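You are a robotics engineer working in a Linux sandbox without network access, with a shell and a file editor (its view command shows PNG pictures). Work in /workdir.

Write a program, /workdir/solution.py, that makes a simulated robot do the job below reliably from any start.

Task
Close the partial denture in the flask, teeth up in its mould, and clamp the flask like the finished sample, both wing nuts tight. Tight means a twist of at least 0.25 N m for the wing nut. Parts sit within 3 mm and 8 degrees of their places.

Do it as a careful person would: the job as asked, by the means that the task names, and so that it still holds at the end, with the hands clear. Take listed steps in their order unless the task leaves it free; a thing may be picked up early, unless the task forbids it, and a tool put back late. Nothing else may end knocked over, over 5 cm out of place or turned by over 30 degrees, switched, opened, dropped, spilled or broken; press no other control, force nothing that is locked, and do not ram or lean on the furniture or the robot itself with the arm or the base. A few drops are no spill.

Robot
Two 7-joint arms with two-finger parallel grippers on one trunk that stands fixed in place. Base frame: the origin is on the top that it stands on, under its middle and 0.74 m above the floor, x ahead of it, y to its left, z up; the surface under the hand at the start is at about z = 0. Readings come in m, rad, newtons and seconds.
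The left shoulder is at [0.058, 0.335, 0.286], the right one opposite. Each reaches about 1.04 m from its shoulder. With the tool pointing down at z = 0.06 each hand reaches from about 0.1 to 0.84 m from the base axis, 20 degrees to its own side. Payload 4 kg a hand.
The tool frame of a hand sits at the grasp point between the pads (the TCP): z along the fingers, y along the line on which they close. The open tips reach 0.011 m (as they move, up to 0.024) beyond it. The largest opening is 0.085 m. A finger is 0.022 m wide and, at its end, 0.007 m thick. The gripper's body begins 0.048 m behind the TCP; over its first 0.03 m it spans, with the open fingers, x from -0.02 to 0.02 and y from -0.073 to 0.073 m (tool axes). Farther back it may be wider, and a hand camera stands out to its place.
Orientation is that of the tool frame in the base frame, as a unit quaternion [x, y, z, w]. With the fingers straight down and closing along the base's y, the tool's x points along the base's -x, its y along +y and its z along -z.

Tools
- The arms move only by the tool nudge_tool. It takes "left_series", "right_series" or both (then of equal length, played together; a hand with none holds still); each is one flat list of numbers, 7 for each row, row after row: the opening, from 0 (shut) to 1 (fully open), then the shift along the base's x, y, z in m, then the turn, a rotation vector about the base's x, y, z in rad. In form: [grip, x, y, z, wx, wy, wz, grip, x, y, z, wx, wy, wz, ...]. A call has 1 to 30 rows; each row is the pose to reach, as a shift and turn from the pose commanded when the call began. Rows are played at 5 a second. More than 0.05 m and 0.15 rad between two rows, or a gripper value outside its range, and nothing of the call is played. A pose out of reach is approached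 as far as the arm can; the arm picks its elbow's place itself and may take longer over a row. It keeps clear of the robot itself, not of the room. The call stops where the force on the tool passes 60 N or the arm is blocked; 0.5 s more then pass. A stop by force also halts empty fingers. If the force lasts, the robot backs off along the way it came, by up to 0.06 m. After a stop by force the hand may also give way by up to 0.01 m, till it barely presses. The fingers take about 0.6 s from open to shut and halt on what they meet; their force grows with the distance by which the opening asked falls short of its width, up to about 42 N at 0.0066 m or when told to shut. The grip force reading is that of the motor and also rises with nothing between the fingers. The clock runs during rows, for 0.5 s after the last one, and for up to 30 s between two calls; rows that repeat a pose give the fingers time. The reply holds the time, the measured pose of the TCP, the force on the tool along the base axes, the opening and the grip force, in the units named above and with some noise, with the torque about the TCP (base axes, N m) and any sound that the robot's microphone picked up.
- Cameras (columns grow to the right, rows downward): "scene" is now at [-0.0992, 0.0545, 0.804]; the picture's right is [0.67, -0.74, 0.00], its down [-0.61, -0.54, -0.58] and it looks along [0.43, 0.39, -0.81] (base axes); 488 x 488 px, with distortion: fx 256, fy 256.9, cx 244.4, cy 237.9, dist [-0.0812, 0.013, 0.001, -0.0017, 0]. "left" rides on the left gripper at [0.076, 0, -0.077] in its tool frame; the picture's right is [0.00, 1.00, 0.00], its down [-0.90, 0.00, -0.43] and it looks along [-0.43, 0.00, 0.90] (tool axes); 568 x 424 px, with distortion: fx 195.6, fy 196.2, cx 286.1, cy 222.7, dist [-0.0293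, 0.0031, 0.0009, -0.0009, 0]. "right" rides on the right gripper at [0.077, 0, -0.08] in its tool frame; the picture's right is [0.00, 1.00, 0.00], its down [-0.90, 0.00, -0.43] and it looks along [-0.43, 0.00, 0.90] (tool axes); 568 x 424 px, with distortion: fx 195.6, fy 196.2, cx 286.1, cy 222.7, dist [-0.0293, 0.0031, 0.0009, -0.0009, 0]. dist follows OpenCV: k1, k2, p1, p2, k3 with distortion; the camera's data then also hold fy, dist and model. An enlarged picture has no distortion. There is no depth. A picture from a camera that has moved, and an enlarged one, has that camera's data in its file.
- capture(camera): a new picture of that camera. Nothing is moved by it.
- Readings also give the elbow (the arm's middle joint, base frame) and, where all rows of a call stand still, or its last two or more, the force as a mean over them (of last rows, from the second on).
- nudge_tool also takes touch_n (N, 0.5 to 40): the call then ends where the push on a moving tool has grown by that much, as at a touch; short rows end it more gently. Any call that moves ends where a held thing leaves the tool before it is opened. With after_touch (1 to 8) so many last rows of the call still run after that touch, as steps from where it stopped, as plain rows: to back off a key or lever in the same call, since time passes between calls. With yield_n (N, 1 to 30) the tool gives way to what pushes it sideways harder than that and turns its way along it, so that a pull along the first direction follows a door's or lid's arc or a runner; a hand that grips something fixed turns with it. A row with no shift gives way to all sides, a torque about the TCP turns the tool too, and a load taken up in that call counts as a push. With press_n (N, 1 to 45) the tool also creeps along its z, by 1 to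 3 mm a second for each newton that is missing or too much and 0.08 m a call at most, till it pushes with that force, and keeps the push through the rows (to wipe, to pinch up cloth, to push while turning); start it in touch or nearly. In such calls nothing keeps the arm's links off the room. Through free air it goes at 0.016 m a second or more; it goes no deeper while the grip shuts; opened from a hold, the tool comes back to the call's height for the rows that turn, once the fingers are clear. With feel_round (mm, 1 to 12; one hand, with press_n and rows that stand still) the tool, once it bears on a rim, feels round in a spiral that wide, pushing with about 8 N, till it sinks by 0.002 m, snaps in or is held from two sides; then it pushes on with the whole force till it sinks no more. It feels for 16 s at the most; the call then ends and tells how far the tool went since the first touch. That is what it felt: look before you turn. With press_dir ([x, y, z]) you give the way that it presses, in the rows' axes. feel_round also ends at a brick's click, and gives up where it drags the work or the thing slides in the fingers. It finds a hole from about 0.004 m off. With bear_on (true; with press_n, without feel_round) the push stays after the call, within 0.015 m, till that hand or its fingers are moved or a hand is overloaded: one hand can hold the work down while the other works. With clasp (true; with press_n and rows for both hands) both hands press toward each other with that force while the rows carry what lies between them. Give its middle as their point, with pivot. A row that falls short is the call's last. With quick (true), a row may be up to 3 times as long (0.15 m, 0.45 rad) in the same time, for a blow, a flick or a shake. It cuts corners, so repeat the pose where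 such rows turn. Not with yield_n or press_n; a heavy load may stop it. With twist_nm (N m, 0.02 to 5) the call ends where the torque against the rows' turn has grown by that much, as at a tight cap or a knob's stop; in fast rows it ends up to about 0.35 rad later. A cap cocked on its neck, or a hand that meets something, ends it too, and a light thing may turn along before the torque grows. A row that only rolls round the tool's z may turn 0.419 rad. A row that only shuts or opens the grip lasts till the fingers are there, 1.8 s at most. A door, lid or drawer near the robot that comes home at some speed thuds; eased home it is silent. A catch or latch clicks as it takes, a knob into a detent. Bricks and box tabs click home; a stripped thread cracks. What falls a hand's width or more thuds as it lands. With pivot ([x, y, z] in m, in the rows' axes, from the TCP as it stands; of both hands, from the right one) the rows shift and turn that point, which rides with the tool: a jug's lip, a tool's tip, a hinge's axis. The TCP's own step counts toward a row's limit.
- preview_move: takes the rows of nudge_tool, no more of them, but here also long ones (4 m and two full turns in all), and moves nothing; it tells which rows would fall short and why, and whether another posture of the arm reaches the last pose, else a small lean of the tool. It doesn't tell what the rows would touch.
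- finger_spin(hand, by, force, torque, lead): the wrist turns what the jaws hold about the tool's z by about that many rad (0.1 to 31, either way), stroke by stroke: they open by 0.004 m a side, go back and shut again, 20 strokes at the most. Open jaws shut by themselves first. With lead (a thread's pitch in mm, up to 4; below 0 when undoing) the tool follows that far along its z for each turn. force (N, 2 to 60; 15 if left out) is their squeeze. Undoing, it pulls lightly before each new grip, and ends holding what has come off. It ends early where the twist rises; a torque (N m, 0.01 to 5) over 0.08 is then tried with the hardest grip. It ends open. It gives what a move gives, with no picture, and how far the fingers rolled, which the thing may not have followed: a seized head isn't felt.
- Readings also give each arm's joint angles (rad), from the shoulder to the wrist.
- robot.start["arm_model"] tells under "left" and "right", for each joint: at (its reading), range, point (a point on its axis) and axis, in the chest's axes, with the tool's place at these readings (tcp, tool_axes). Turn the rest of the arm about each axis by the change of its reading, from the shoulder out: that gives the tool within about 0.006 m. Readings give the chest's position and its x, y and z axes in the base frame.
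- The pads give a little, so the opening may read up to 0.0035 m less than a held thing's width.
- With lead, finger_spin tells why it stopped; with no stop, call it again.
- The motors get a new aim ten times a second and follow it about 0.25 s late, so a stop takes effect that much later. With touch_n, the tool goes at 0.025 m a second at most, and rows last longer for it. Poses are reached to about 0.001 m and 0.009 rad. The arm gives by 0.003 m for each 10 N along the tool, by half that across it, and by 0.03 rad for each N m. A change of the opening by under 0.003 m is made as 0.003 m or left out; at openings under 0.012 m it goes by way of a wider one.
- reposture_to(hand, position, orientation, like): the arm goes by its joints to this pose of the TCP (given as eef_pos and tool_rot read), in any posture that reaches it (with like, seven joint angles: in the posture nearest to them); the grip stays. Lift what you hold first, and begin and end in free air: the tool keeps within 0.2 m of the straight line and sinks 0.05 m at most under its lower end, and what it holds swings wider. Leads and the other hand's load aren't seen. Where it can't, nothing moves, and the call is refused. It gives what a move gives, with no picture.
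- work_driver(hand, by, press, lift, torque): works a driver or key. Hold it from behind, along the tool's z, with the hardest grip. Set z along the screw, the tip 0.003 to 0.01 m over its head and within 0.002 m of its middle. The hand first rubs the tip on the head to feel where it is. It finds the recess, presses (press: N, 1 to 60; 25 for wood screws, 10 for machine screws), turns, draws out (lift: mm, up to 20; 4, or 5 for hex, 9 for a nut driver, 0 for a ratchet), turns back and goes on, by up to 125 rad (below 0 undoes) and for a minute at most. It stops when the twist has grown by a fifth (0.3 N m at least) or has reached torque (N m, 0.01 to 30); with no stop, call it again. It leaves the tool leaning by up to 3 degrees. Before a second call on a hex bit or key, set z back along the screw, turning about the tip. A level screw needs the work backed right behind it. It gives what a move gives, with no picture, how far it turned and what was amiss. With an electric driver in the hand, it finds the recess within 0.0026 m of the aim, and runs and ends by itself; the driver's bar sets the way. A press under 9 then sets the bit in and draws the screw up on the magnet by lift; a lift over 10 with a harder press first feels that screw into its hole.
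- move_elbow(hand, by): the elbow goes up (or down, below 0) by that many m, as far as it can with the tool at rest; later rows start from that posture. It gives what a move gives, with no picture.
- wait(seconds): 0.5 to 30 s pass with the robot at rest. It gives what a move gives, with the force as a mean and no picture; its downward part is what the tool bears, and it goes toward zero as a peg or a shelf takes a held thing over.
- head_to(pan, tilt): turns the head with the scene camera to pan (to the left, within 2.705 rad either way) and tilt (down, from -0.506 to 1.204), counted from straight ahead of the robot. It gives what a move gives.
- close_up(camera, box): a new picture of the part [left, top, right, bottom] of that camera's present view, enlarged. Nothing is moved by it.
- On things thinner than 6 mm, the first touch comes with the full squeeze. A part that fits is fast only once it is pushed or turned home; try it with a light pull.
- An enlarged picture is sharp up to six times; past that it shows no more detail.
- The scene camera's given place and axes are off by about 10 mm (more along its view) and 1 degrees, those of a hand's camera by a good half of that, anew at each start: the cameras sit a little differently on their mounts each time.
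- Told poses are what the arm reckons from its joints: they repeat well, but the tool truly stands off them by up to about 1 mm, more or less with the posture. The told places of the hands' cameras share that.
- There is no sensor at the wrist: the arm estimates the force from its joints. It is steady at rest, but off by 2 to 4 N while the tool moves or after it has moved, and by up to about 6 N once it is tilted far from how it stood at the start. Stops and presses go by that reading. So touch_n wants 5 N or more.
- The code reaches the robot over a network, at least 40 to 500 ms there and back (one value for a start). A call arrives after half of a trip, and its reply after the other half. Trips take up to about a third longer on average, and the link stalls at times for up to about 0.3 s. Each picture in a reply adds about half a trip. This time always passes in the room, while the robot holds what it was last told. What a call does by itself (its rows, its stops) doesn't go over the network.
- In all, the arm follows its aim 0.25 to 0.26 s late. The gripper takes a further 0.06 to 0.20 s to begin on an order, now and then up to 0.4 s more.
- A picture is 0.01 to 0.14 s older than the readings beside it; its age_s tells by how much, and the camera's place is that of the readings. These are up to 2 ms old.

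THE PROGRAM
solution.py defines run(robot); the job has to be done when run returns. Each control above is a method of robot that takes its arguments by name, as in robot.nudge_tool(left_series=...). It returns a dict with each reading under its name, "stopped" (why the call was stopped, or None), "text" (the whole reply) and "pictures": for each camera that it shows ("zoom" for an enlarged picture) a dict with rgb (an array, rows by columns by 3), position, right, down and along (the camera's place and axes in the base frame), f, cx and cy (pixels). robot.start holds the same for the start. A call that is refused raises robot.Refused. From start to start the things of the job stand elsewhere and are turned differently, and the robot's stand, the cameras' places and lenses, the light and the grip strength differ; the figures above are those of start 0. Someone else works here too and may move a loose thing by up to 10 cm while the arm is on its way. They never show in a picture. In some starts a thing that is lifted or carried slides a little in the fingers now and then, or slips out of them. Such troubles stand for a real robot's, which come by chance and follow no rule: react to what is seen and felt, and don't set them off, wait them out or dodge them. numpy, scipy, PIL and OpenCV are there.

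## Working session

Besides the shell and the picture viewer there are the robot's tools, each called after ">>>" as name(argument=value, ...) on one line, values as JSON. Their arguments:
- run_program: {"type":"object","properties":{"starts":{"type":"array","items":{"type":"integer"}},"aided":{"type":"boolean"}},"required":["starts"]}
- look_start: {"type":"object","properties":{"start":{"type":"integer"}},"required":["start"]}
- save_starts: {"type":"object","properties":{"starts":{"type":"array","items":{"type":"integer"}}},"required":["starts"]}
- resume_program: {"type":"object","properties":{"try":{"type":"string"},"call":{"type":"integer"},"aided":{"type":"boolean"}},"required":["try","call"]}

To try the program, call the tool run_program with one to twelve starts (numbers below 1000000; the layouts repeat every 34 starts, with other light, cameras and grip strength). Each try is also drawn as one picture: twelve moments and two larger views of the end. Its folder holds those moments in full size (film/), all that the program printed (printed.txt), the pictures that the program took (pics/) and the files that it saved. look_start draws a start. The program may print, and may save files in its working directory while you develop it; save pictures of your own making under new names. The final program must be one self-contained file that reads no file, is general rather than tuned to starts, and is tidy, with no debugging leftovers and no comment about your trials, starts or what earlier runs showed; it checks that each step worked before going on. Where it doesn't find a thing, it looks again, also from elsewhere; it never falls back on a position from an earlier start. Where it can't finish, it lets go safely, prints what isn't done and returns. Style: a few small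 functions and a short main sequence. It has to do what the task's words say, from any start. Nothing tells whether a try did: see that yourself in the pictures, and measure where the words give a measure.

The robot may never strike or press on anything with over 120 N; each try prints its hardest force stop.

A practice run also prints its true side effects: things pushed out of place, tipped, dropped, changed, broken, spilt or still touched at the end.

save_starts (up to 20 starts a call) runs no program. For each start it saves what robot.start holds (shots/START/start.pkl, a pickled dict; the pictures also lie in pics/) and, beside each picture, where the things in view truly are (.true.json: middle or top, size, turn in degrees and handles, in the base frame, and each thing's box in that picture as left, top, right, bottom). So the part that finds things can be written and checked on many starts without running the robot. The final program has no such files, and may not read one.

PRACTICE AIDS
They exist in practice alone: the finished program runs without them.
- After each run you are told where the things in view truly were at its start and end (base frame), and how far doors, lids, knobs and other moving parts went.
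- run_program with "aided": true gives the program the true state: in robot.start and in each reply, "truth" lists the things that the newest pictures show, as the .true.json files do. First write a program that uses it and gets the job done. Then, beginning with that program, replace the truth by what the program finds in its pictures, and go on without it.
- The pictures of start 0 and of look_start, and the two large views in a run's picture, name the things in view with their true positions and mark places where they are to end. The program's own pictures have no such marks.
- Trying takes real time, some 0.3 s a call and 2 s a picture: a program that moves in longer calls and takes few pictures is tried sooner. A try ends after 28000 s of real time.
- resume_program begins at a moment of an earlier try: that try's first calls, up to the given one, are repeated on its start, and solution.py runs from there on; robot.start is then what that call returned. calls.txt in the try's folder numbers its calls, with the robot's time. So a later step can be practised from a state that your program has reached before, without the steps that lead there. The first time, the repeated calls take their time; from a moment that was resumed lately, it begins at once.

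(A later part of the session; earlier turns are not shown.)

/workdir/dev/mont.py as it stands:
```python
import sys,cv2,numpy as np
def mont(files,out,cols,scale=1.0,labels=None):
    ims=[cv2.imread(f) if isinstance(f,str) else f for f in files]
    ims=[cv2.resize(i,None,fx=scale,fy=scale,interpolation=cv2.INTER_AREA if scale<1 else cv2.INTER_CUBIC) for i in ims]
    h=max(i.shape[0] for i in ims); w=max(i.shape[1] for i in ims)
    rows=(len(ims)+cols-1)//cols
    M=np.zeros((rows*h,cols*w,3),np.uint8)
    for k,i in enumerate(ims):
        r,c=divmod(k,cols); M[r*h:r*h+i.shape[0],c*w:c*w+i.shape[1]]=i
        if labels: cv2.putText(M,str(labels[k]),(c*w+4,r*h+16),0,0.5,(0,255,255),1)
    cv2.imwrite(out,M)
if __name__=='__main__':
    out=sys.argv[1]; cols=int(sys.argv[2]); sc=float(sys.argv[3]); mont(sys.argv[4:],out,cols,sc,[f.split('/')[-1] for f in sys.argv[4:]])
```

>>> run_program(starts=[3,8,10,18,54,23,27,30,31,43,5,20], aided=true)

```text
start 3: the program ran to its end; ended at 1008 s after 696 calls; force stops 0; side effects: none; picture: runs/040_start3/film.png
truly, at the start (base frame, m): flask clamp middle [0.318, 0.403, 0.047], turned -15.0 degrees; lower flask half middle [0.368, 0.531, 0.016], turned -92.0 degrees; partial denture middle [0.342, 0.648, 0.008], turned 2.0 degrees; flask ring middle [0.261, 0.704, 0.012], turned -132.0 degrees; flask lid middle [0.459, 0.386, 0.008], turned -77.0 degrees; pressure bar middle [0.187, 0.381, 0.005], turned 90.0 degrees; wing nut middle [0.438, 0.714, 0.009], turned -59.0 degrees; wing nut middle [0.163, 0.668, 0.009], turned 120.0 degrees; folded yellow t-shirt middle [0.302, -0.055, 0.031], turned 91.0 degrees; folded yellow t-shirt middle [0.299, -0.059, 0.01], turned 89.0 degrees
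truly, at the end (base frame, m): flask clamp middle [0.336, 0.393, 0.047], turned 70.0 degrees; lower flask half middle [0.335, 0.392, 0.028], turned -110.0 degrees; partial denture middle [0.334, 0.392, 0.037], turned -110.0 degrees; flask ring middle [0.334, 0.392, 0.046], turned -110.0 degrees; flask lid middle [0.334, 0.392, 0.059], turned 70.0 degrees; pressure bar middle [0.335, 0.392, 0.072], turned 70.0 degrees; wing nut middle [0.316, 0.338, 0.087], turned 105.0 degrees; wing nut middle [0.356, 0.447, 0.087], turned -67.0 degrees; finished sample middle [0.054, 0.57, 0.049], turned 105.0 degrees; sample sign middle [-0.061, 0.57, 0.081], turned 90.0 degrees
Trouble: the fingers did not close on the pressure bar
Trouble: the pressure bar is not where it was
The denture is closed in the flask, and both wing nuts are tight.

start 8: the program ran to its end; ended at 1101 s after 761 calls; force stops 0; side effects: none; picture: runs/040_start8/film.png
truly, at the start (base frame, m): flask clamp middle [0.226, -0.392, 0.047], turned -17.0 degrees; lower flask half middle [0.036, -0.192, 0.016], turned -96.0 degrees; partial denture middle [0.241, -0.573, 0.008], turned 138.0 degrees; flask ring middle [0.325, -0.275, 0.012], turned 66.0 degrees; flask lid middle [0.199, -0.237, 0.008], turned 42.0 degrees; pressure bar middle [0.247, -0.133, 0.005], turned -43.0 degrees; wing nut middle [0.348, -0.608, 0.009], turned 49.0 degrees; wing nut middle [0.417, -0.387, 0.009], turned -13.0 degrees; sample sign middle [0.517, -0.077, 0.081], turned -45.0 degrees; finished sample middle [0.436, -0.158, 0.049], turned -30.0 degrees; gauze box middle [0.697, -0.208, 0.03], turned -54.0 degrees; pumice tub middle [0.315, 0.16, 0.05], turned -25.0 degrees
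truly, at the end (base frame, m): flask clamp middle [0.324, -0.491, 0.047], turned 49.0 degrees; lower flask half middle [0.325, -0.491, 0.028], turned -131.0 degrees; flask ring middle [0.325, -0.491, 0.046], turned 49.0 degrees; flask lid middle [0.326, -0.491, 0.059], turned -131.0 degrees; pressure bar middle [0.325, -0.492, 0.072], turned 49.0 degrees; wing nut middle [0.285, -0.535, 0.087], turned 74.0 degrees; wing nut middle [0.362, -0.448, 0.087], turned 10.0 degrees; mask box middle [0.262, 0.488, 0.04], turned 139.0 degrees
truly, parts that move: teal box inner wall turns from 90 (shut) to 0 (open) degrees: -0 at the start, -0 to -0 on the way, -0 at the end; teal box wall top turns from 90 (shut) to 0 (open) degrees: -0 at the start, -0 to -0 on the way, -0 at the end; teal box front wall turns from 90 (shut) to 0 (open) degrees: -0 at the start, -0 to -0 on the way, -0 at the end
Trouble: the right hand was held up on its way
Trouble: the right hand was held up on its way
Trouble: the right hand was held up on its way
Trouble: the right hand was held up on its way
The denture is closed in the flask, and both wing nuts are tight.

start 10: the program ran to its end; ended at 920 s after 587 calls; force stops 0; side effects: none; picture: runs/040_start10/film.png
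truly, at the start (base frame, m): flask clamp middle [0.284, 0.552, 0.047], turned -143.0 degrees; lower flask half middle [0.504, 0.569, 0.016], turned -22.0 degrees; partial denture middle [0.172, 0.67, 0.008], turned 59.0 degrees; flask ring middle [0.409, 0.748, 0.012], turned -148.0 degrees; flask lid middle [0.474, 0.306, 0.008], turned -76.0 degrees; pressure bar middle [0.332, 0.37, 0.005], turned 96.0 degrees; wing nut middle [0.407, 0.492, 0.009], turned 135.0 degrees; wing nut middle [0.498, 0.723, 0.009], turned -19.0 degrees; folded yellow t-shirt middle [0.352, -0.105, 0.031], turned 91.0 degrees; folded yellow t-shirt middle [0.349, -0.109, 0.01], turned 89.0 degrees; finished sample middle [0.104, 0.52, 0.049], turned 105.0 degrees
truly, at the end (base frame, m): flask clamp middle [0.369, 0.592, 0.047], turned -121.0 degrees; lower flask half middle [0.369, 0.591, 0.028], turned 59.0 degrees; partial denture middle [0.37, 0.59, 0.037], turned 59.0 degrees; flask ring middle [0.37, 0.59, 0.046], turned -121.0 degrees; flask lid middle [0.37, 0.59, 0.059], turned 59.0 degrees; pressure bar middle [0.369, 0.591, 0.072], turned 59.0 degrees; wing nut middle [0.399, 0.641, 0.087], turned -73.0 degrees; wing nut middle [0.339, 0.542, 0.087], turned -71.0 degrees; finished sample middle [0.104, 0.52, 0.049], turned 105.0 degrees; sample sign middle [-0.011, 0.52, 0.081], turned 90.0 degrees
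Trouble: the denture does not go into its place
The denture is closed in the flask, and both wing nuts are tight.

start 18: the program ran to its end; ended at 1029 s after 637 calls; force stops 0; side effects: none; picture: runs/040_start18/film.png
truly, at the start (base frame, m): flask clamp middle [0.267, 0.514, 0.047], turned 6.0 degrees; lower flask half middle [0.415, 0.602, 0.016], turned 180.0 degrees; partial denture middle [0.19, 0.678, 0.008], turned -22.0 degrees; flask ring middle [0.471, 0.466, 0.012], turned 99.0 degrees; flask lid middle [0.451, 0.251, 0.008], turned 141.0 degrees; pressure bar middle [0.331, 0.354, 0.005], turned 80.0 degrees; wing nut middle [0.132, 0.668, 0.009], turned -147.0 degrees; wing nut middle [0.356, 0.742, 0.009], turned 50.0 degrees; folded yellow t-shirt middle [0.352, -0.105, 0.031], turned 91.0 degrees; folded yellow t-shirt middle [0.349, -0.109, 0.01], turned 89.0 degrees; finished sample middle [0.104, 0.52, 0.049], turned 105.0 degrees; sample sign middle [-0.011, 0.52, 0.081], turned 90.0 degrees; gauze box middle [-0.046, 0.74, 0.03], turned 81.0 degrees
truly, at the end (base frame, m): flask clamp middle [0.266, 0.591, 0.047], turned 56.0 degrees; lower flask half middle [0.266, 0.59, 0.028], turned -124.0 degrees; partial denture middle [0.266, 0.589, 0.037], turned -124.0 degrees; flask ring middle [0.266, 0.59, 0.046], turned 56.0 degrees; flask lid middle [0.267, 0.59, 0.059], turned -124.0 degrees; pressure bar middle [0.266, 0.59, 0.072], turned 56.0 degrees; wing nut middle [0.233, 0.543, 0.087], turned 106.0 degrees; wing nut middle [0.299, 0.639, 0.087], turned -75.0 degrees; finished sample middle [0.104, 0.52, 0.049], turned 105.0 degrees; sample sign middle [-0.011, 0.52, 0.081], turned 90.0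 degrees
truly, parts that move: teal box right back ear turns from 90 (shut) to 0 (open) degrees: 0 at the start, 0 to 0 on the way, 0 at the end
Trouble: the lower flask half slipped out of the fingers
Trouble: the wing nut slipped out of the fingers
Trouble: the wing nut slipped out of the fingers
The denture is closed in the flask, and both wing nuts are tight.

start 54: the program ran to its end; ended at 1537 s after 966 calls; force stops 0; side effects: wj stock was pushed out of place; picture: runs/040_start54/film.png
truly, at the start (base frame, m): flask clamp middle [0.031, -0.16, 0.047], turned 114.0 degrees; lower flask half middle [0.036, 0.206, 0.016], turned 69.0 degrees; partial denture middle [0.114, 0.072, 0.008], turned -88.0 degrees; flask ring middle [0.183, -0.153, 0.012], turned -69.0 degrees; flask lid middle [0.176, -0.012, 0.008], turned 177.0 degrees; pressure bar middle [0.278, 0.046, 0.005], turned -113.0 degrees; wing nut middle [0.22, -0.308, 0.009], turned 41.0 degrees; wing nut middle [-0.043, -0.37, 0.009], turned -94.0 degrees; sample sign middle [0.511, -0.12, 0.081], turned -90.0 degrees; finished sample middle [0.396, -0.12, 0.049], turned -75.0 degrees; gauze box middle [0.546, -0.34, 0.03], turned -99.0 degrees; pumice tub middle [0.536, 0.19, 0.05], turned -70.0 degrees
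truly, at the end (base frame, m): flask clamp middle [0.378, 0.387, 0.047], turned 83.0 degrees; lower flask half middle [0.377, 0.387, 0.028], turned -97.0 degrees; flask ring middle [0.377, 0.387, 0.046], turned 83.0 degrees; flask lid middle [0.376, 0.387, 0.059], turned -98.0 degrees; pressure bar middle [0.377, 0.387, 0.072], turned 83.0 degrees; wing nut middle [0.371, 0.329, 0.087], turned -50.0 degrees; wing nut middle [0.385, 0.444, 0.087], turned 133.0 degrees; folded yellow t-shirt middle [0.148, 0.505, 0.031], turned -89.0 degrees; folded yellow t-shirt middle [0.151, 0.509, 0.01], turned -91.0 degrees
Trouble: the clamp slipped out of the fingers
Trouble: the right hand was held up on its way
Trouble: the wing nut is not where it was
Trouble: the fingers did not close on the wing nut
Trouble: the right hand was held up on its way
Trouble: the fingers did not close on the wing nut
Trouble: the wing nut lies otherwise than it seemed
The denture is closed in the flask, and both wing nuts are tight.

start 23: the program ran to its end; ended at 849 s after 849 calls; force stops 0; side effects: none; picture: runs/040_start23/film.png
truly, at the start (base frame, m): flask clamp middle [0.12, -0.156, 0.047], turned 66.0 degrees; lower flask half middle [0.119, 0.077, 0.016], turned -173.0 degrees; partial denture middle [-0.005, -0.269, 0.008], turned -54.0 degrees; flask ring middle [0.206, -0.345, 0.012], turned 177.0 degrees; flask lid middle [0.078, 0.207, 0.008], turned -99.0 degrees; pressure bar middle [0.228, 0.014, 0.005], turned -113.0 degrees; wing nut middle [0.23, -0.26, 0.009], turned 160.0 degrees; wing nut middle [0.009, -0.211, 0.009], turned -40.0 degrees; sample sign middle [0.511, -0.12, 0.081], turned -90.0 degrees; finished sample middle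 [0.396, -0.12, 0.049], turned -75.0 degrees; gauze box middle [0.546, -0.34, 0.03], turned -99.0 degrees; pumice tub middle [0.536, 0.19, 0.05], turned -70.0 degrees
truly, at the end (base frame, m): flask clamp middle [0.337, 0.084, 0.047], turned 120.0 degrees; lower flask half middle [0.337, 0.084, 0.028], turned 120.0 degrees; partial denture middle [-0.005, -0.269, 0.008], turned -54.0 degrees; flask ring middle [0.206, -0.345, 0.012], turned 177.0 degrees; flask lid middle [0.078, 0.207, 0.008], turned -99.0 degrees; pressure bar middle [0.228, 0.014, 0.005], turned -113.0 degrees; wing nut middle [0.23, -0.26, 0.009], turned 160.0 degrees; wing nut middle [0.009, -0.211, 0.009], turned -40.0 degrees; folded yellow t-shirt middle [0.148, 0.505, 0.031], turned -89.0 degrees; folded yellow t-shirt middle [0.151, 0.509, 0.01], turned -91.0 degrees
Trouble: no way was found to move the denture
Trouble: no way was found to move the denture
Trouble: no way was found to move the denture
Trouble: no way was found to move the denture
Trouble: no way was found to move the denture
Trouble: no way was found to move the denture
Trouble: no way was found to move the denture
Trouble: no way was found to move the denture
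Stopped, as no way was found to move the denture. Not done: the denture is not in its place; the flask ring is not in its place; the flask lid is not in its place; the pressure bar is not in its place; the wing nut is not in its place; the wing nut is not in its place

start 27: the program ran to its end; ended at 1181 s after 651 calls; force stops 0; side effects: none; picture: runs/040_start27/film.png
truly, at the start (base frame, m): flask clamp middle [0.159, -0.102, 0.047], turned -84.0 degrees; lower flask half middle [0.012, 0.12, 0.016], turned -127.0 degrees; partial denture middle [0.039, -0.074, 0.008], turned 96.0 degrees; flask ring middle [0.04, -0.217, 0.012], turned -19.0 degrees; flask lid middle [0.152, 0.04, 0.008], turned -146.0 degrees; pressure bar middle [0.272, 0.021, 0.005], turned -102.0 degrees; wing nut middle [0.271, -0.231, 0.009], turned 42.0 degrees; wing nut middle [0.241, -0.328, 0.009], turned 54.0 degrees; sample sign middle [0.511, -0.12, 0.081], turned -90.0 degrees; finished sample middle [0.396, -0.12, 0.049], turned -75.0 degrees; pumice tub middle [0.536, 0.19, 0.05], turned -70.0 degrees; gauze box middle [0.546, -0.34, 0.03], turned -99.0 degrees
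truly, at the end (base frame, m): flask clamp middle [0.339, 0.217, 0.047], turned -100.0 degrees; lower flask half middle [0.338, 0.217, 0.028], turned -100.0 degrees; flask ring middle [0.338, 0.217, 0.046], turned 80.0 degrees; flask lid middle [0.338, 0.217, 0.059], turned 80.0 degrees; pressure bar middle [0.339, 0.217, 0.072], turned -101.0 degrees; wing nut middle [0.328, 0.16, 0.087], turned -66.0 degrees; wing nut middle [0.349, 0.274, 0.087], turned -53.0 degrees; folded yellow t-shirt middle [0.148, 0.505, 0.031], turned -89.0 degrees; folded yellow t-shirt middle [0.151, 0.509, 0.01], turned -91.0 degrees
The denture is closed in the flask, and both wing nuts are tight.

start 30: the program ran to its end; ended at 1005 s after 656 calls; force stops 0; side effects: none; picture: runs/040_start30/film.png
truly, at the start (base frame, m): flask clamp middle [0.157, -0.154, 0.047], turned 7.0 degrees; lower flask half middle [0.054, 0.114, 0.016], turned -40.0 degrees; partial denture middle [0.283, -0.286, 0.008], turned -132.0 degrees; flask ring middle [-0.014, -0.151, 0.012], turned 90.0 degrees; flask lid middle [0.156, 0.0, 0.008], turned -110.0 degrees; pressure bar middle [0.294, 0.053, 0.005], turned -113.0 degrees; wing nut middle [0.278, -0.176, 0.009], turned 42.0 degrees; wing nut middle [0.139, -0.345, 0.009], turned -110.0 degrees; sample sign middle [0.511, -0.12, 0.081], turned -90.0 degrees; finished sample middle [0.396, -0.12, 0.049], turned -75.0 degrees; gauze box middle [0.546, -0.34, 0.03], turned -99.0 degrees; pumice tub middle [0.536, 0.19, 0.05], turned -70.0 degrees
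truly, at the end (base frame, m): flask clamp middle [0.494, 0.396, 0.047], turned 179.0 degrees; lower flask half middle [0.494, 0.396, 0.028], turned -1.0 degrees; partial denture middle [0.493, 0.396, 0.037], turned 0.0 degrees; flask ring middle [0.493, 0.396, 0.046], turned 179.0 degrees; flask lid middle [0.493, 0.396, 0.059], turned -1.0 degrees; pressure bar middle [0.494, 0.396, 0.072], turned -1.0 degrees; wing nut middle [0.552, 0.395, 0.087], turned 52.0 degrees; wing nut middle [0.436, 0.397, 0.087], turned -123.0 degrees; folded yellow t-shirt middle [0.148, 0.505, 0.031], turned -89.0 degrees; folded yellow t-shirt middle [0.151, 0.509, 0.01], turned -91.0 degrees
The denture is closed in the flask, and both wing nuts are tight.

start 31: the program ran to its end; ended at 1448 s after 782 calls; force stops 0; side effects: none; picture: runs/040_start31/film.png
truly, at the start (base frame, m): flask clamp middle [0.259, 0.503, 0.047], turned 94.0 degrees; lower flask half middle [0.378, 0.482, 0.016], turned 145.0 degrees; partial denture middle [0.2, 0.618, 0.008], turned -133.0 degrees; flask ring middle [0.126, 0.768, 0.012], turned 73.0 degrees; flask lid middle [0.335, 0.298, 0.008], turned -11.0 degrees; pressure bar middle [0.138, 0.403, 0.005], turned 95.0 degrees; wing nut middle [0.308, 0.703, 0.009], turned -89.0 degrees; wing nut middle [0.337, 0.627, 0.009], turned -108.0 degrees; folded yellow t-shirt middle [0.252, -0.105, 0.031], turned 91.0 degrees; finished sample middle [0.004, 0.52, 0.049], turned 105.0 degrees; folded yellow t-shirt middle [0.249, -0.109, 0.01], turned 89.0 degrees; sample sign middle [-0.111, 0.52, 0.081], turned 90.0 degrees
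truly, at the end (base frame, m): flask clamp middle [0.223, 0.736, 0.047], turned 81.0 degrees; lower flask half middle [0.224, 0.737, 0.028], turned -99.0 degrees; partial denture middle [0.225, 0.737, 0.037], turned -99.0 degrees; flask ring middle [0.224, 0.737, 0.046], turned 81.0 degrees; flask lid middle [0.225, 0.737, 0.059], turned 81.0 degrees; pressure bar middle [0.224, 0.736, 0.072], turned 81.0 degrees; wing nut middle [0.214, 0.679, 0.087], turned 113.0 degrees; wing nut middle [0.233, 0.793, 0.087], turned 116.0 degrees; finished sample middle [0.004, 0.52, 0.049], turned 105.0 degrees
Trouble: the fingers did not close on the flask lid
Trouble: the flask lid is not where it was
Trouble: the flask lid slipped out of the fingers
Trouble: the flask lid slipped out of the fingers
Trouble: the wing nut slipped out of the fingers
Trouble: the wing nut slipped out of the fingers
The denture is closed in the flask, and both wing nuts are tight.

start 43: the program ran to its end; ended at 1062 s after 681 calls; force stops 0; side effects: none; picture: runs/040_start43/film.png
truly, at the start (base frame, m): flask clamp middle [0.423, -0.396, 0.047], turned 1.0 degrees; lower flask half middle [0.223, -0.029, 0.016], turned 103.0 degrees; partial denture middle [0.4, -0.629, 0.008], turned -155.0 degrees; flask ring middle [0.253, -0.435, 0.012], turned 36.0 degrees; flask lid middle [0.34, -0.261, 0.008], turned 130.0 degrees; pressure bar middle [0.141, -0.141, 0.005], turned -65.0 degrees; wing nut middle [0.309, -0.514, 0.009], turned -78.0 degrees; wing nut middle [0.178, -0.31, 0.009], turned 111.0 degrees; sample sign middle [0.517, -0.077, 0.081], turned -45.0 degrees; finished sample middle [0.436, -0.158, 0.049], turned -30.0 degrees; pumice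 tub middle [0.315, 0.16, 0.05], turned -25.0 degrees
truly, at the end (base frame, m): flask clamp middle [0.423, -0.397, 0.047], turned 1.0 degrees; lower flask half middle [0.423, -0.398, 0.028], turned 1.0 degrees; partial denture middle [0.423, -0.398, 0.037], turned 1.0 degrees; flask ring middle [0.423, -0.399, 0.046], turned -179.0 degrees; flask lid middle [0.423, -0.399, 0.059], turned -179.0 degrees; pressure bar middle [0.423, -0.398, 0.072], turned -179.0 degrees; wing nut middle [0.365, -0.398, 0.087], turned -135.0 degrees; wing nut middle [0.481, -0.397, 0.087], turned -127.0 degrees; mask box middle [0.262, 0.488, 0.04], turned 139.0 degrees
Trouble: the flask ring slipped out of the fingers
Trouble: the flask lid slipped out of the fingers
The denture is closed in the flask, and both wing nuts are tight.

start 5: the program ran to its end; ended at 928 s after 610 calls; force stops 0; side effects: none; picture: runs/040_start5/film.png
truly, at the start (base frame, m): flask clamp middle [0.426, 0.554, 0.047], turned 92.0 degrees; lower flask half middle [0.319, 0.548, 0.016], turned -104.0 degrees; partial denture middle [0.253, 0.639, 0.008], turned 155.0 degrees; flask ring middle [0.179, 0.664, 0.012], turned 83.0 degrees; flask lid middle [0.45, 0.405, 0.008], turned 74.0 degrees; pressure bar middle [0.278, 0.313, 0.005], turned 67.0 degrees; wing nut middle [0.528, 0.441, 0.009], turned -174.0 degrees; wing nut middle [0.403, 0.824, 0.009], turned 46.0 degrees; finished sample middle [0.104, 0.52, 0.049], turned 105.0 degrees; sample sign middle [-0.011, 0.52, 0.081], turned 90.0 degrees; folded yellow t-shirt middle [0.352, -0.105, 0.031], turned 91.0 degrees; gauze box middle [-0.046, 0.74, 0.03], turned 81.0 degrees; folded yellow t-shirt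 middle [0.349, -0.109, 0.01], turned 89.0 degrees
truly, at the end (base frame, m): flask clamp middle [0.424, 0.553, 0.047], turned 91.0 degrees; lower flask half middle [0.425, 0.552, 0.028], turned -89.0 degrees; partial denture middle [0.425, 0.552, 0.037], turned -89.0 degrees; flask ring middle [0.425, 0.552, 0.046], turned 91.0 degrees; flask lid middle [0.425, 0.551, 0.059], turned 91.0 degrees; pressure bar middle [0.424, 0.552, 0.072], turned 91.0 degrees; wing nut middle [0.423, 0.611, 0.087], turned 122.0 degrees; wing nut middle [0.425, 0.495, 0.087], turned -56.0 degrees; finished sample middle [0.104, 0.52, 0.049], turned 105.0 degrees; sample sign middle [-0.011, 0.52, 0.081], turned 90.0 degrees
truly, parts that move: teal box right back ear turns from 90 (shut) to 0 (open) degrees: 0 at the start, 0 to 0 on the way, 0 at the end
The denture is closed in the flask, and both wing nuts are tight.

start 20: the program ran to its end; ended at 1378 s after 995 calls; force stops 0; side effects: none; picture: runs/040_start20/film.png
truly, at the start (base frame, m): flask clamp middle [0.031, -0.16, 0.047], turned 114.0 degrees; lower flask half middle [0.036, 0.206, 0.016], turned 69.0 degrees; partial denture middle [0.114, 0.072, 0.008], turned -88.0 degrees; flask ring middle [0.183, -0.153, 0.012], turned -69.0 degrees; flask lid middle [0.176, -0.012, 0.008], turned 177.0 degrees; pressure bar middle [0.278, 0.046, 0.005], turned -113.0 degrees; wing nut middle [0.22, -0.308, 0.009], turned 41.0 degrees; wing nut middle [-0.043, -0.37, 0.009], turned -94.0 degrees; sample sign middle [0.511, -0.12, 0.081], turned -90.0 degrees; finished sample middle [0.396, -0.12, 0.049], turned -75.0 degrees; gauze box middle [0.546, -0.34, 0.03], turned -99.0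 degrees; pumice tub middle [0.536, 0.19, 0.05], turned -70.0 degrees
truly, at the end (base frame, m): flask clamp middle [0.29, -0.162, 0.047], turned 103.0 degrees; lower flask half middle [0.291, -0.162, 0.028], turned -77.0 degrees; flask ring middle [0.292, -0.162, 0.046], turned -77.0 degrees; flask lid middle [0.292, -0.163, 0.06], turned 103.0 degrees; pressure bar middle [0.291, -0.162, 0.072], turned -77.0 degrees; wing nut middle [0.277, -0.105, 0.095], turned -170.0 degrees; wing nut middle [0.303, -0.218, 0.088], turned -139.0 degrees; folded yellow t-shirt middle [0.148, 0.505, 0.031], turned -89.0 degrees; folded yellow t-shirt middle [0.151, 0.509, 0.01], turned -91.0 degrees
Trouble: the lower flask half is not where it was
Trouble: the lower flask half slipped out of the fingers
Trouble: the lower flask half slipped out of the fingers
Trouble: the left hand was held up on its way
Trouble: the left hand was held up on its way
Trouble: the left hand was held up on its way
Trouble: the left hand was held up on its way
Trouble: the left hand was held up on its way
Trouble: nudge_tool was refused (row 1 steps farther than a row can; nothing moved)
Trouble: nudge_tool was refused (row 1 steps farther than a row can; nothing moved)
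Trouble: nudge_tool was refused (row 1 steps farther than a row can; nothing moved)
Trouble: nudge_tool was refused (row 1 steps farther than a row can; nothing moved)
Trouble: nudge_tool was refused (row 1 steps farther than a row can; nothing moved)
Trouble: nudge_tool was refused (row 1 steps farther than a row can; nothing moved)
Trouble: nudge_tool was refused (row 1 steps farther than a row can; nothing moved)
Trouble: nudge_tool was refused (row 1 steps farther than a row can; nothing moved)
Stopped, as nudge_tool was refused (row 1 steps farther than a row can; nothing moved). Not done: the wing nuts are not both tight
```

```bash
cd /workdir; f=runs/040_start20/log.txt; n=$(grep -n "held up" $f | head -1 | cut -d: -f1); grep -v STATE $f | sed -n "$((n-40)),\$p" | grep -n "" | awk '/PRINT|reply|REFUSED|turn|  at |sank/' | cut -c1-210 | tail -42
```

```text
374:1088.7   turn 173 slack 1987 T 0.11 F [-3.0, -1.0, -0.8] w 0.0168 tw -97
377:1101.0   turn 180 slack 1808 T 0.06 F [-2.5, -1.0, -0.5] w 0.0168 tw -95
380:1114.9   turn 180 slack 1628 T 0.12 F [-1.8, 2.4, -1.3] w 0.0168 tw -95
383:1127.1   turn 180 slack 1448 T 0.01 F [-2.2, 3.3, -1.2] w 0.0168 tw -96
386:1140.9   turn 180 slack 1268 T 0.07 F [-2.7, -0.2, -1.0] w 0.0168 tw -95
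389:1152.8   turn 180 slack 1088 T 0.06 F [-5.1, 5.9, -1.6] w 0.0168 tw -96
392:1166.0   turn 179 slack 906 T 0.01 F [-2.7, 1.1, 0.0] w 0.0168 tw -97
395:1178.2   turn 180 slack 726 T -0.02 F [-7.5, 6.0, -0.6] w 0.0168 tw -98
398:1191.1   turn 180 slack 545 T -0.04 F [-5.1, 5.0, -0.5] w 0.0168 tw -98
401:1204.0   turn 178 slack 366 T 0.02 F [-1.7, 1.0, -1.6] w 0.0168 tw -97
404:1216.4   turn 180 slack 185 T 0.08 F [-2.0, 1.9, -0.8] w 0.0168 tw -98
407:1229.2   turn 156 slack 29 T 0.05 F [-0.5, -1.9, -0.7] w 0.0168 tw -75
408:1244.1   at left [268.4 614.5 330.1 | 144.5 0.6 179.6] [-33.   6.  24.  97.  -3.  78. -87.] elbow 0.7
410:1251.0   at right [229.8 -318.2 78.6 | -50.4 40.1 -180.0] [-31.  38.  -7. 129. -16.  51. -12.] elbow 0.62
413:1272.4   at right [393.0 341.4 42.5 | 69.5 -29.8 -179.8] [ 52.  60. -21.  72.  32.  23. -15.] elbow 0.5
414:1274.3   sank 8.5 of 13.5 True [-0.3, -0.5, 3.4]
415:1292.0   at right [266.5 -612.4 330.1 | -143.6 -0.1 -179.9] [-29.   6.  28.  97.  -3.  78. -86.] elbow 0.7
417:1300.1   at left [395.0 347.6 84.7 | -20.1 0.1 -179.9] [-10.  26.  -9. 125.   8.  30.  15.] elbow 0.67
421:1316.4   at left [279.4 -104.7 142.1 | 12.6 -0.4 179.8] [ 57.  34.  -9.  92.   7.  54. -82.] elbow 0.64
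428:1327.3   sank 5.8 of 17.9 True [2.1, 2.0, -0.8]
429:1328.9   sank 0.2 of 12.1 True [2.5, 2.8, -1.7]
433:1337.3   sank 6.1 of 17.7 True [3.3, 2.0, -0.8]
434:1338.8   sank 0.0 of 11.6 True [2.0, 1.6, -1.0]
438:1347.8   sank 16.5 of 18.4 True [-0.2, -1.3, -0.2]
441:1352.5 REFUSED nudge_tool row 1 steps farther than a row can; nothing moved
442:1352.5 PRINT Trouble: nudge_tool was refused (row 1 steps farther than a row can; nothing moved)
443:1356.8 REFUSED nudge_tool row 1 steps farther than a row can; nothing moved
444:1356.8 PRINT Trouble: nudge_tool was refused (row 1 steps farther than a row can; nothing moved)
445:1360.9 REFUSED nudge_tool row 1 steps farther than a row can; nothing moved
446:1360.9 PRINT Trouble: nudge_tool was refused (row 1 steps farther than a row can; nothing moved)
447:1365.0 REFUSED nudge_tool row 1 steps farther than a row can; nothing moved
448:1365.0 PRINT Trouble: nudge_tool was refused (row 1 steps farther than a row can; nothing moved)
449:1369.1 REFUSED nudge_tool row 1 steps farther than a row can; nothing moved
450:1369.1 PRINT Trouble: nudge_tool was refused (row 1 steps farther than a row can; nothing moved)
451:1369.1 REFUSED nudge_tool row 1 steps farther than a row can; nothing moved
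452:1369.1 PRINT Trouble: nudge_tool was refused (row 1 steps farther than a row can; nothing moved)
453:1369.1 REFUSED nudge_tool row 1 steps farther than a row can; nothing moved
454:1369.1 PRINT Trouble: nudge_tool was refused (row 1 steps farther than a row can; nothing moved)
455:1369.1 REFUSED nudge_tool row 1 steps farther than a row can; nothing moved
456:1369.1 PRINT Trouble: nudge_tool was refused (row 1 steps farther than a row can; nothing moved)
457:1369.1 PRINT Stopped, as nudge_tool was refused (row 1 steps farther than a row can; nothing moved). Not done: the wing nuts are not both tight
458:1377.7   at left [265.8 612.7 330.1 | 144.0 -0.0 179.9] [ -8.   7.  52.  98.  -5.  78. -83.] elbow 0.7
```

```bash
cd /workdir && grep -v "STATE\|move_elbow" runs/040_start23/log.txt | sed -n '/MOVE clamp/,$p' | cut -c1-200 | awk '!s[substr($0,8,90)]++' | grep -v " o0\|lead\|held" | head -24
```

```text
  90.0 MOVE clamp left relay w80 r0.51 tw-30 lean-0 -> r0.39 tw-17 [336.4 84.1 0.0 | 120.0 0.0 0.0] (real 221s, previews 13)
 101.3   at left [111.9 -172.9 72.6 | -114.4 0.2 -179.9] [ 76.  43. -13.  92.  12.  47.  20.] elbow 0.6
 109.2   picked w 0.08
 113.3   at left [347.8 65.8 29.1 | -59.7 0.2 -179.4] [ 43.  37.  -0. 117.   1.  26.  16.] elbow 0.62
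 115.2   sank 11.6 of 13.5 True [-1.7, 0.3, -6.9]
 117.5 MOVE lower flask half left seat w56 r0.26 tw83 lean-0 -> r0.37 tw-18 [336.7 84.2 11.7 | 120.1 0.2 -0.0] (real 246s, previews 17)
 121.5   at left [119.8 77.7 82.0 | 5.8 0.2 179.7] [ 90.  20.  17. 139. -15.  23. -65.] elbow 0.68
 130.3   picked w 0.056
 134.0   at left [337.0 85.3 139.6 | -59.6 -0.6 -179.9] [ 37.  21.  -5. 116.   3.  43.  16.] elbow 0.68
 144.6   sank 6.9 of 10.6 True [-0.9, -1.6, 0.3]
 147.1     preview: left hand would fall short: row 12, 13, 14, 15 (row 12: the arm would meet the robot's body; short by 0.011 m and 0.052 rad; another posture of the arm reaches the last pose)
 147.1     preview: left hand would fall short: row 13, 14, 15 (row 13: the arm would meet the robot's body; short by 0.043 m and 0.175 rad; another posture of the arm reaches the last pose)
 157.1   at left [266.0 612.1 330.0 | 143.7 0.1 179.7] [ -5.   7.  56.  98.  -6.  78. -82.] elbow 0.7
 157.1     preview: right hand would fall short: row 11, 12, 13, 14, 15 (row 11: joint 6 at its end (1 is at the shoulder); short by 0.088 m and 0.401 rad; another posture of the arm reaches the last 
 157.1     preview: left hand would fall short: row 13, 14, 15 (row 13: the arm would meet the other arm; short by 0.028 m and 0.628 rad; another posture of the arm reaches the last pose)
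 157.1 PRINT Trouble: no way was found to move the denture
 166.6     preview: left hand would fall short: row 14, 15 (row 14: the arm would meet the other arm; short by 0.07 m and 0.401 rad; another posture of the arm reaches the last pose)
 171.4     preview: right hand would fall short: row 10, 11, 12, 13, 14, 15 (row 10: the arm would meet the other arm; short by 0.042 m and 0.122 rad; another posture of the arm reaches the last pose)
 171.4     preview: right hand would fall short: row 11, 12, 13, 14, 15 (row 11: the arm would meet the other arm; short by 0.162 m and 0.471 rad; another posture of the arm reaches the last pose)
 174.3 IDENT 0 views
 174.3     denture MISSING
 186.2   at left [374.8 -56.9 330.1 | -140.6 0.1 -180.0] [ 40.  28. -19.  68.   9.  86.  83.] elbow 0.66
 199.2   at left [266.7 611.6 329.8 | 144.1 -0.1 -179.9] [ -6.   7.  55.  98.  -6.  79. -82.] elbow 0.7
 206.1   at right [-406.8 -508.5 330.2 | -69.1 -0.1 -179.9] [-142.   27.   29.   69.  -13.   87.  100.] elbow 0.66
```

```bash
cd /workdir && f=runs/040_start20/log.txt; grep -v "STATE\|preview" $f | grep -n "" | grep -B3 "held up" | cut -c1-190 | head -24; echo; tail -32 $f | head -16| cut -c1-170; grep -n "" runs/040_start20/calls.txt | tail -32 | head -14 | cut -c1-100 | tr '\n' ';'
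```

```text
112: 506.4   o017 ask half 0.77 [290.6 -162.2 12.2 | -78.2 0.0 0.0] err [ 1.6 -0.2  0.2] yaw -0 tilt 0
113: 511.3   sank 4.6 of 11.2 True [-0.2, 1.5, -0.6]
114: 512.6   sank 0.1 of 6.6 False [-0.7, 3.3, 8.6]
115: 513.7 PRINT Trouble: the left hand was held up on its way
--
129: 547.3   o021 ask half 0.77 [290.6 -162.3 12.2 | -78.2 0.0 0.0] err [ 1.6 -0.3  0.2] yaw -0 tilt 0
130: 552.5   sank 5.6 of 12.2 True [0.3, 2.5, -0.4]
131: 553.8   sank 0.0 of 6.6 False [-0.1, 5.7, 9.5]
132: 554.9 PRINT Trouble: the left hand was held up on its way
--
156: 605.8   o027 ask half 0.77 [290.8 -162.3 12.4 | -78.1 0.0 0.0] err [ 1.8 -0.3  0.4] yaw -0 tilt 0
157: 610.9   sank 6.6 of 13.1 True [1.3, 1.0, -0.1]
158: 612.2   sank 0.1 of 6.5 False [1.0, 4.4, 9.7]
159: 613.3 PRINT Trouble: the left hand was held up on its way
--
178: 655.2   o032 ask half 0.77 [290.6 -162.5 12.3 | -78.1 0.0 0.0] err [ 1.6 -0.5  0.3] yaw -0 tilt 0
179: 660.2   sank 5.0 of 11.6 True [0.5, 2.0, 0.7]
180: 661.5   sank 0.1 of 6.6 False [-1.0, 4.7, 9.9]
181: 662.6 PRINT Trouble: the left hand was held up on its way
--
205: 714.0   o038 ask half 0.76 [290.4 -162.8 12.1 | -78.0 0.0 -0.0] err [ 1.4 -0.8  0.1] yaw -0 tilt 0
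206: 718.8   sank 4.8 of 11.6 True [0.9, 1.6, -0.2]
207: 720.0   sank 0.5 of 6.8 False [-0.7, 5.1, 9.4]
208: 721.1 PRINT Trouble: the left hand was held up on its way

1342.1      held [-1.1 0.1 30.3 | 179.6 0.4 -179.8] -> [-5.1 0.0 29.8 | 179.8 22.7 179.9] err [ 1.   1.2 -1.5] yaw 3 tilt 14
1342.1   o090 sure bar 0.71 [292.1 -161.0 66.8 | 102.9 0.0 0.1] err [ 1.1  1.  -0.1] yaw 180 tilt 0
1347.8   sank 16.5 of 18.4 True [-0.2, -1.3, -0.2]
1350.5   o091 sure bar 0.75 [292.3 -161.5 67.0 | 102.8 -0.0 0.0] err [1.3 0.5 0.1] yaw 180 tilt 0
1350.5   o091 wing nut 0.50 [278.9 -104.8 85.5 | -168.3 -0.1 0.5] err [1.9 0.3 1. ] yaw 2 tilt 0
1350.5 STATE 941
1352.5 REFUSED nudge_tool row 1 steps farther than a row can; nothing moved
1352.5 PRINT Trouble: nudge_tool was refused (row 1 steps farther than a row can; nothing moved)
1355.3 STATE 944
1356.8 REFUSED nudge_tool row 1 steps farther than a row can; nothing moved
1356.8 PRINT Trouble: nudge_tool was refused (row 1 steps farther than a row can; nothing moved)
1359.6 STATE 947
1360.9 REFUSED nudge_tool row 1 steps farther than a row can; nothing moved
1360.9 PRINT Trouble: nudge_tool was refused (row 1 steps farther than a row can; nothing moved)
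1363.7 STATE 950
1365.0 REFUSED nudge_tool row 1 steps farther than a row can; nothing moved
926:926 1332.2 s nudge_tool;927:927 1332.4 s close_up;928:928 1334.5 s nudge_tool;929:929 1335.7 s nudge_tool;930:930 1337.3 s nudge_tool;931:931 1338.8 s nudge_tool;932:932 1339.9 s nudge_tool;933:933 1341.0 s nudge_tool;934:934 1342.1 s nudge_tool;935:935 1342.3 s close_up;936:936 1344.5 s nudge_tool;937:937 1345.6 s nudge_tool;938:938 1347.8 s nudge_tool;939:939 1349.3 s nudge_tool;
```

```bash
cd /workdir && grep "MOVE\|PRINT\|ANY\|LOST" runs/035_start23/log.txt | cut -c1-140 | head -6; echo; grep -v "STATE\|move_elbow\|preview:" runs/040_start54/log.txt | sed -n '/MOVE clamp/,$p' | grep "MOVE\|PRINT\|ANY\|LOST\|reply\|sank" | cut -c1-165 | head -60 | grep -v "sank" 
```

```text
  86.5 MOVE clamp left relay w8 r0.44 tw54 lean-0 -> r0.55 tw-46 [244.8 -145.3 0.0 | -20.0 0.0 0.0] (real 137s, previews 26)
 115.6 MOVE lower flask half left seat w56 r0.26 tw83 lean-0 -> r0.51 tw49 [244.8 -145.3 12.0 | 160.0 0.0 0.0] (real 160s, previews 30)
 147.9 MOVE denture left relay w10 r0.53 tw-129 lean-20 -> r0.40 tw-8 [168.7 50.4 0.0 | 100.0 0.0 0.0] (real 213s, previews 36)
 178.7 MOVE denture left seat w10 r0.29 tw-11 lean-0 -> r0.51 tw51 [243.9 -148.6 30.3 | 161.1 0.0 0.0] (real 236s, previews 41)
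 217.2 MOVE flask ring right relay w56 r0.26 tw2 lean-20 -> r0.49 tw-61 [326.0 24.6 0.0 | -20.0 0.0 0.0] (real 275s, previews 46)
 224.6 PRINT Trouble: the flask ring is not where it was

 138.3 MOVE clamp left relay w8 r0.51 tw103 lean-20 -> r0.47 tw-94 [289.7 -164.2 0.0 | -80.0 0.0 0.0] (real 248s, previews 15)
 167.4 LOST
 167.4     reply nudge_tool ['heard: thud', 'stopped in row 12 (left hand): the held thing left the tool; the commanded pose is now the measured one']
 167.4 PRINT Trouble: the clamp slipped out of the fingers
 201.5 ANY1 clamp 4 451 1.01 [474.3 221.6 0.1 | 139.7 0.0 -0.1] err [0.2 1.5 0.1] yaw -0 tilt 0 (real 314s)
 201.5 MOVE clamp left relay w8 r0.51 tw40 lean-40 -> r0.55 tw-18 [390.8 382.8 0.0 | 80.0 0.0 0.0] (real 325s, previews 23)
 257.4 MOVE lower flask half right relay w78 r0.54 tw67 lean-0 -> r0.58 tw7 [323.3 186.2 0.0 | -20.0 0.0 0.0] (real 361s, previews 32)
 275.1     reply nudge_tool ['right hand out of reach, approached as far as the arm can: row 6 (row 6: the arm would meet the other arm; short by 0.025 m and 0.087 r
 275.1 PRINT Trouble: the right hand was held up on its way
 277.6     reply nudge_tool ['right hand out of reach, approached as far as the arm can: row 1 (row 1: the arm would meet the other arm; short by 0.016 m and 0.0 rad
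 277.6 MOVE lower flask half right relay w78 r0.50 tw-102 lean-20 -> r0.58 tw35 [390.0 39.0 0.0 | 180.0 0.0 0.0] (real 378s, previews 40)
 322.1 MOVE lower flask half left seat w56 r0.44 tw41 lean-0 -> r0.34 tw71 [391.9 383.9 11.8 | -99.9 -0.0 0.1] (real 412s, previews 45)
 366.1 MOVE denture left seat w10 r0.27 tw-7 lean-0 -> r0.33 tw-108 [390.0 382.9 30.1 | -100.0 0.0 0.0] (real 457s, previews 49)
 408.1 MOVE flask ring left seat w56 r0.50 tw6 lean-0 -> r0.34 tw71 [391.6 382.6 33.8 | -100.0 0.0 0.0] (real 496s, previews 53)
 452.0 MOVE flask lid left seat w56 r0.36 tw68 lean-0 -> r0.33 tw71 [389.7 383.6 51.8 | 79.8 0.0 0.0] (real 542s, previews 57)
 490.2 MOVE pressure bar left seat w22 r0.36 tw-61 lean-0 -> r0.33 tw71 [390.2 383.1 66.8 | -100.2 -0.0 0.1] (real 582s, previews 61)
 540.9 MOVE wing nut right setup w40 r0.27 tw170 lean30 -> r0.37 tw-59 [206.8 -47.5 2.7 | -120.0 0.0 20.0] (real 717s, previews 139)
 587.4 PRINT Trouble: the wing nut is not where it was
 658.9 ANY2 wing nut 4 1348 0.90 [45.0 -434.8 8.7 | 75.4 12.0 -93.2] err [ 0.8  0.7 -0.9] yaw 181 tilt 90 (real 857s)
 658.9 MOVE wing nut right relay w18 r0.26 tw-0 lean-28 -> r0.38 tw-44 [289.7 -164.2 8.5 | 140.0 0.0 -90.0] (real 878s, previews 183)
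 707.1 PRINT Trouble: the fingers did not close on the wing nut
 710.9 MOVE wing nut right relay w18 r0.25 tw-1 lean-27 -> r0.38 tw-44 [289.7 -164.2 8.5 | 140.0 0.0 -90.0] (real 901s, previews 186)
 721.3     reply nudge_tool ['right hand out of reach, approached as far as the arm can: row 1 (row 1: joint 4 at its end (1 is at the shoulder); short by 0.011 m an
 721.3 PRINT Trouble: the right hand was held up on its way
 724.4 MOVE wing nut right relay w18 r0.32 tw180 lean41 -> r0.32 tw118 [320.9 -148.5 8.5 | 100.0 -0.0 -90.0] (real 921s, previews 193)
 750.5 PRINT Trouble: the fingers did not close on the wing nut
 754.1 MOVE wing nut right relay w18 r0.32 tw180 lean41 -> r0.32 tw118 [320.9 -148.5 8.5 | 100.0 -0.0 -90.0] (real 950s, previews 200)
 804.1 MOVE wing nut left setup w40 r0.52 tw-95 lean-20 -> r0.50 tw103 [277.0 -131.5 2.7 | -80.0 0.0 -20.0] (real 992s, previews 205)
 818.8 PRINT Trouble: the wing nut lies otherwise than it seemed
 823.4 MOVE wing nut left relay w18 r0.55 tw-4 lean-1 -> r0.55 tw4 [251.5 -66.1 8.5 | 120.0 0.0 -90.0] (real 1008s, previews 208)
 850.7 MOVE wing nut left setup w40 r0.47 tw-70 lean-20 -> r0.50 tw103 [277.0 -131.5 2.7 | -80.0 0.0 -20.0] (real 1030s, previews 212)
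 886.5 MOVE wing nut left seat w17 r0.51 tw-15 lean-0 -> r0.36 tw-28 [399.9 441.0 84.3 | -9.9 0.0 0.0] (real 1057s, previews 216)
1108.0 MOVE wing nut right setup w40 r0.33 tw-25 lean-40 -> r0.38 tw121 [251.5 -66.1 2.7 | -120.0 0.0 20.0] (real 1489s, previews 282)
1183.2 MOVE wing nut left seat w17 r0.44 tw-56 lean-0 -> r0.32 tw-2 [380.3 330.1 84.3 | -2.2 0.0 0.0] (real 1535s, previews 287)
1528.5 PRINT The denture is closed in the flask, and both wing nuts are tight.
```

```bash
cd /workdir && grep -v "STATE\|preview" runs/040_start20/log.txt | sed -n '/MOVE denture/,/held up/p' | cut -c1-175 | head -24; grep -v "STATE\|preview" runs/040_start10/log.txt | sed -n '/MOVE denture left seat/,/MOVE flask ring/p' | grep "held\|sank\|lead\|PRINT\|MOVE" | cut -c1-150 | head -24; ls runs/040_start54/film; python dev/mont.py /tmp/m.png 2 0.9 runs/040_start54/any1.jpg
```

```text
00_0s.png
01_42s.png
02_101s.png
03_177s.png
04_258s.png
05_357s.png
06_547s.png
07_767s.png
08_947s.png
09_1108s.png
10_1367s.png
11_1537s.png
```

```bash
cd /workdir && grep "MOVE\|PRINT" runs/040_start20/log.txt | cut -c1-110 | head -12; grep -v "STATE\|preview" runs/040_start20/log.txt | sed -n '101,115p' | cut -c1-165;  grep -v "STATE\|preview" runs/040_start10/log.txt | grep -B22 "does not go" | grep "held\|sank\|PRINT" | cut -c1-150 | tail -12; python dev/mont.py /tmp/m.png 3 0.75 runs/040_start54/film/0[234]*.png
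```

```text
 114.1 MOVE clamp left relay w80 r0.51 tw26 lean-0 -> r0.57 tw-14 [289.7 -164.2 0.0 | 100.0 0.0 0.0] (real 228
 158.3 MOVE lower flask half right relay w78 r0.51 tw-101 lean-20 -> r0.58 tw35 [390.0 39.0 0.0 | 180.0 0.0 0.
 172.5 PRINT Trouble: the lower flask half is not where it was
 196.9 MOVE lower flask half right relay w56 r0.55 tw150 lean-0 -> r0.58 tw17 [323.3 186.2 0.0 | -100.0 0.0 0.
 229.1 PRINT Trouble: the lower flask half slipped out of the fingers
 301.8 MOVE lower flask half right relay w56 r0.55 tw-32 lean-0 -> r0.58 tw-3 [323.3 186.2 0.0 | 60.0 0.0 0.0]
 339.6 MOVE lower flask half left seat w56 r0.30 tw89 lean-0 -> r0.54 tw-14 [290.6 -164.6 11.9 | -79.3 -0.2 0.
 362.7 PRINT Trouble: the lower flask half slipped out of the fingers
 389.8 MOVE lower flask half left relay w56 r0.53 tw-19 lean-0 -> r0.44 tw21 [390.0 39.0 0.0 | -20.0 0.0 0.0] 
 446.1 MOVE lower flask half left seat w56 r0.44 tw21 lean-0 -> r0.54 tw-14 [290.6 -164.6 11.9 | -79.3 -0.2 0.
 479.2 MOVE denture left seat w10 r0.27 tw-9 lean-0 -> r0.55 tw-13 [290.7 -162.6 30.2 | -78.2 0.0 0.0] (real 6
 513.7 PRINT Trouble: the left hand was held up on its way
 484.3   at left [115.2 69.9 86.8 | -86.9 0.2 -179.9] [ 87.  19.  11. 137.  -8.  25.  18.] elbow 0.68
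 484.3   o014 denture 0.71 [115.3 71.8 0.1 | -88.3 0.0 0.0] err [ 1.3 -0.2 -0.2] yaw -0 tilt 0
 484.3      lead denture 0.4 err [ 1.3 -0.2 -0.2] yaw -0 tilt 0
 492.4   o015 denture 0.54 [116.1 72.6 0.0 | -88.4 -0.4 -0.0] err [ 1.1 -0.4 -0.3] yaw -0 tilt 0
 494.1   picked w 0.0091
 498.0   at left [292.6 -171.4 144.9 | -78.2 0.5 -179.8] [ 73.  41.  14.  77. -10.  63.  21.] elbow 0.6
 498.0   o016 denture 0.51 [292.5 -164.2 111.7 | -79.2 -1.2 0.3] err [ 1.4 -0.1 -0.6] yaw -1 tilt 1
 498.0      held [-8.1 -0.1 33.2 | 0.3 0.3 179.9] -> [-7.8 -0.3 33.3 | 1.0 1.2 180.0] err [ 1.5 -0.2 -0.4] yaw -1 tilt 1
 498.0   o016 ask half 0.72 [290.8 -162.4 12.3 | -78.2 0.1 0.0] err [ 1.8 -0.4  0.3] yaw -0 tilt 0
 506.4   o017 denture 0.50 [291.8 -163.2 39.3 | -77.4 0.8 0.1] err [ 0.8  0.7 -0. ] yaw -0 tilt 2
 506.4      held [-8.1 -0.1 33.2 | 0.3 0.3 179.9] -> [-8.0 -0.2 33.3 | 0.8 1.0 180.0] err [0.9 0.6 0.1] yaw -1 tilt 2
 506.4   o017 ask half 0.77 [290.6 -162.2 12.2 | -78.2 0.0 0.0] err [ 1.6 -0.2  0.2] yaw -0 tilt 0
 511.3   sank 4.6 of 11.2 True [-0.2, 1.5, -0.6]
 512.6   sank 0.1 of 6.6 False [-0.7, 3.3, 8.6]
 513.7 PRINT Trouble: the left hand was held up on its way
 187.8   sank 4.8 of 12.0 True [0.4, 1.4, 2.0]
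 189.4   sank 0.2 of 7.2 True [0.3, 1.3, 1.7]
 193.0      held [-6.0 -0.1 33.0 | 0.2 -0.3 -179.8] -> [-5.7 -0.2 33.2 | 0.8 0.5 -179.8] err [ 0.5 -1.5  0.6] yaw -1 tilt 1
 197.9   sank 5.1 of 12.0 True [1.1, 0.2, 1.7]
 199.5   sank 0.1 of 6.9 True [0.5, 0.0, 1.7]
 203.0      held [-6.0 -0.1 33.0 | 0.2 -0.3 -179.8] -> [-5.7 -0.2 33.2 | 0.7 0.7 -179.9] err [ 0.2 -1.2  0.3] yaw -1 tilt 2
 207.9   sank 5.8 of 12.9 True [0.2, 0.2, 2.3]
 209.4   sank 0.0 of 7.1 True [0.2, -0.1, 2.5]
 212.9      held [-6.0 -0.1 33.0 | 0.2 -0.3 -179.8] -> [-5.8 -0.2 33.1 | 0.9 0.1 -179.8] err [ 0.4 -1.5  0.2] yaw -1 tilt 2
 217.7   sank 5.0 of 12.3 True [1.0, 1.9, 2.7]
 219.2   sank 0.1 of 7.3 True [1.4, 1.7, 1.7]
 220.4 PRINT Trouble: the denture does not go into its place
```

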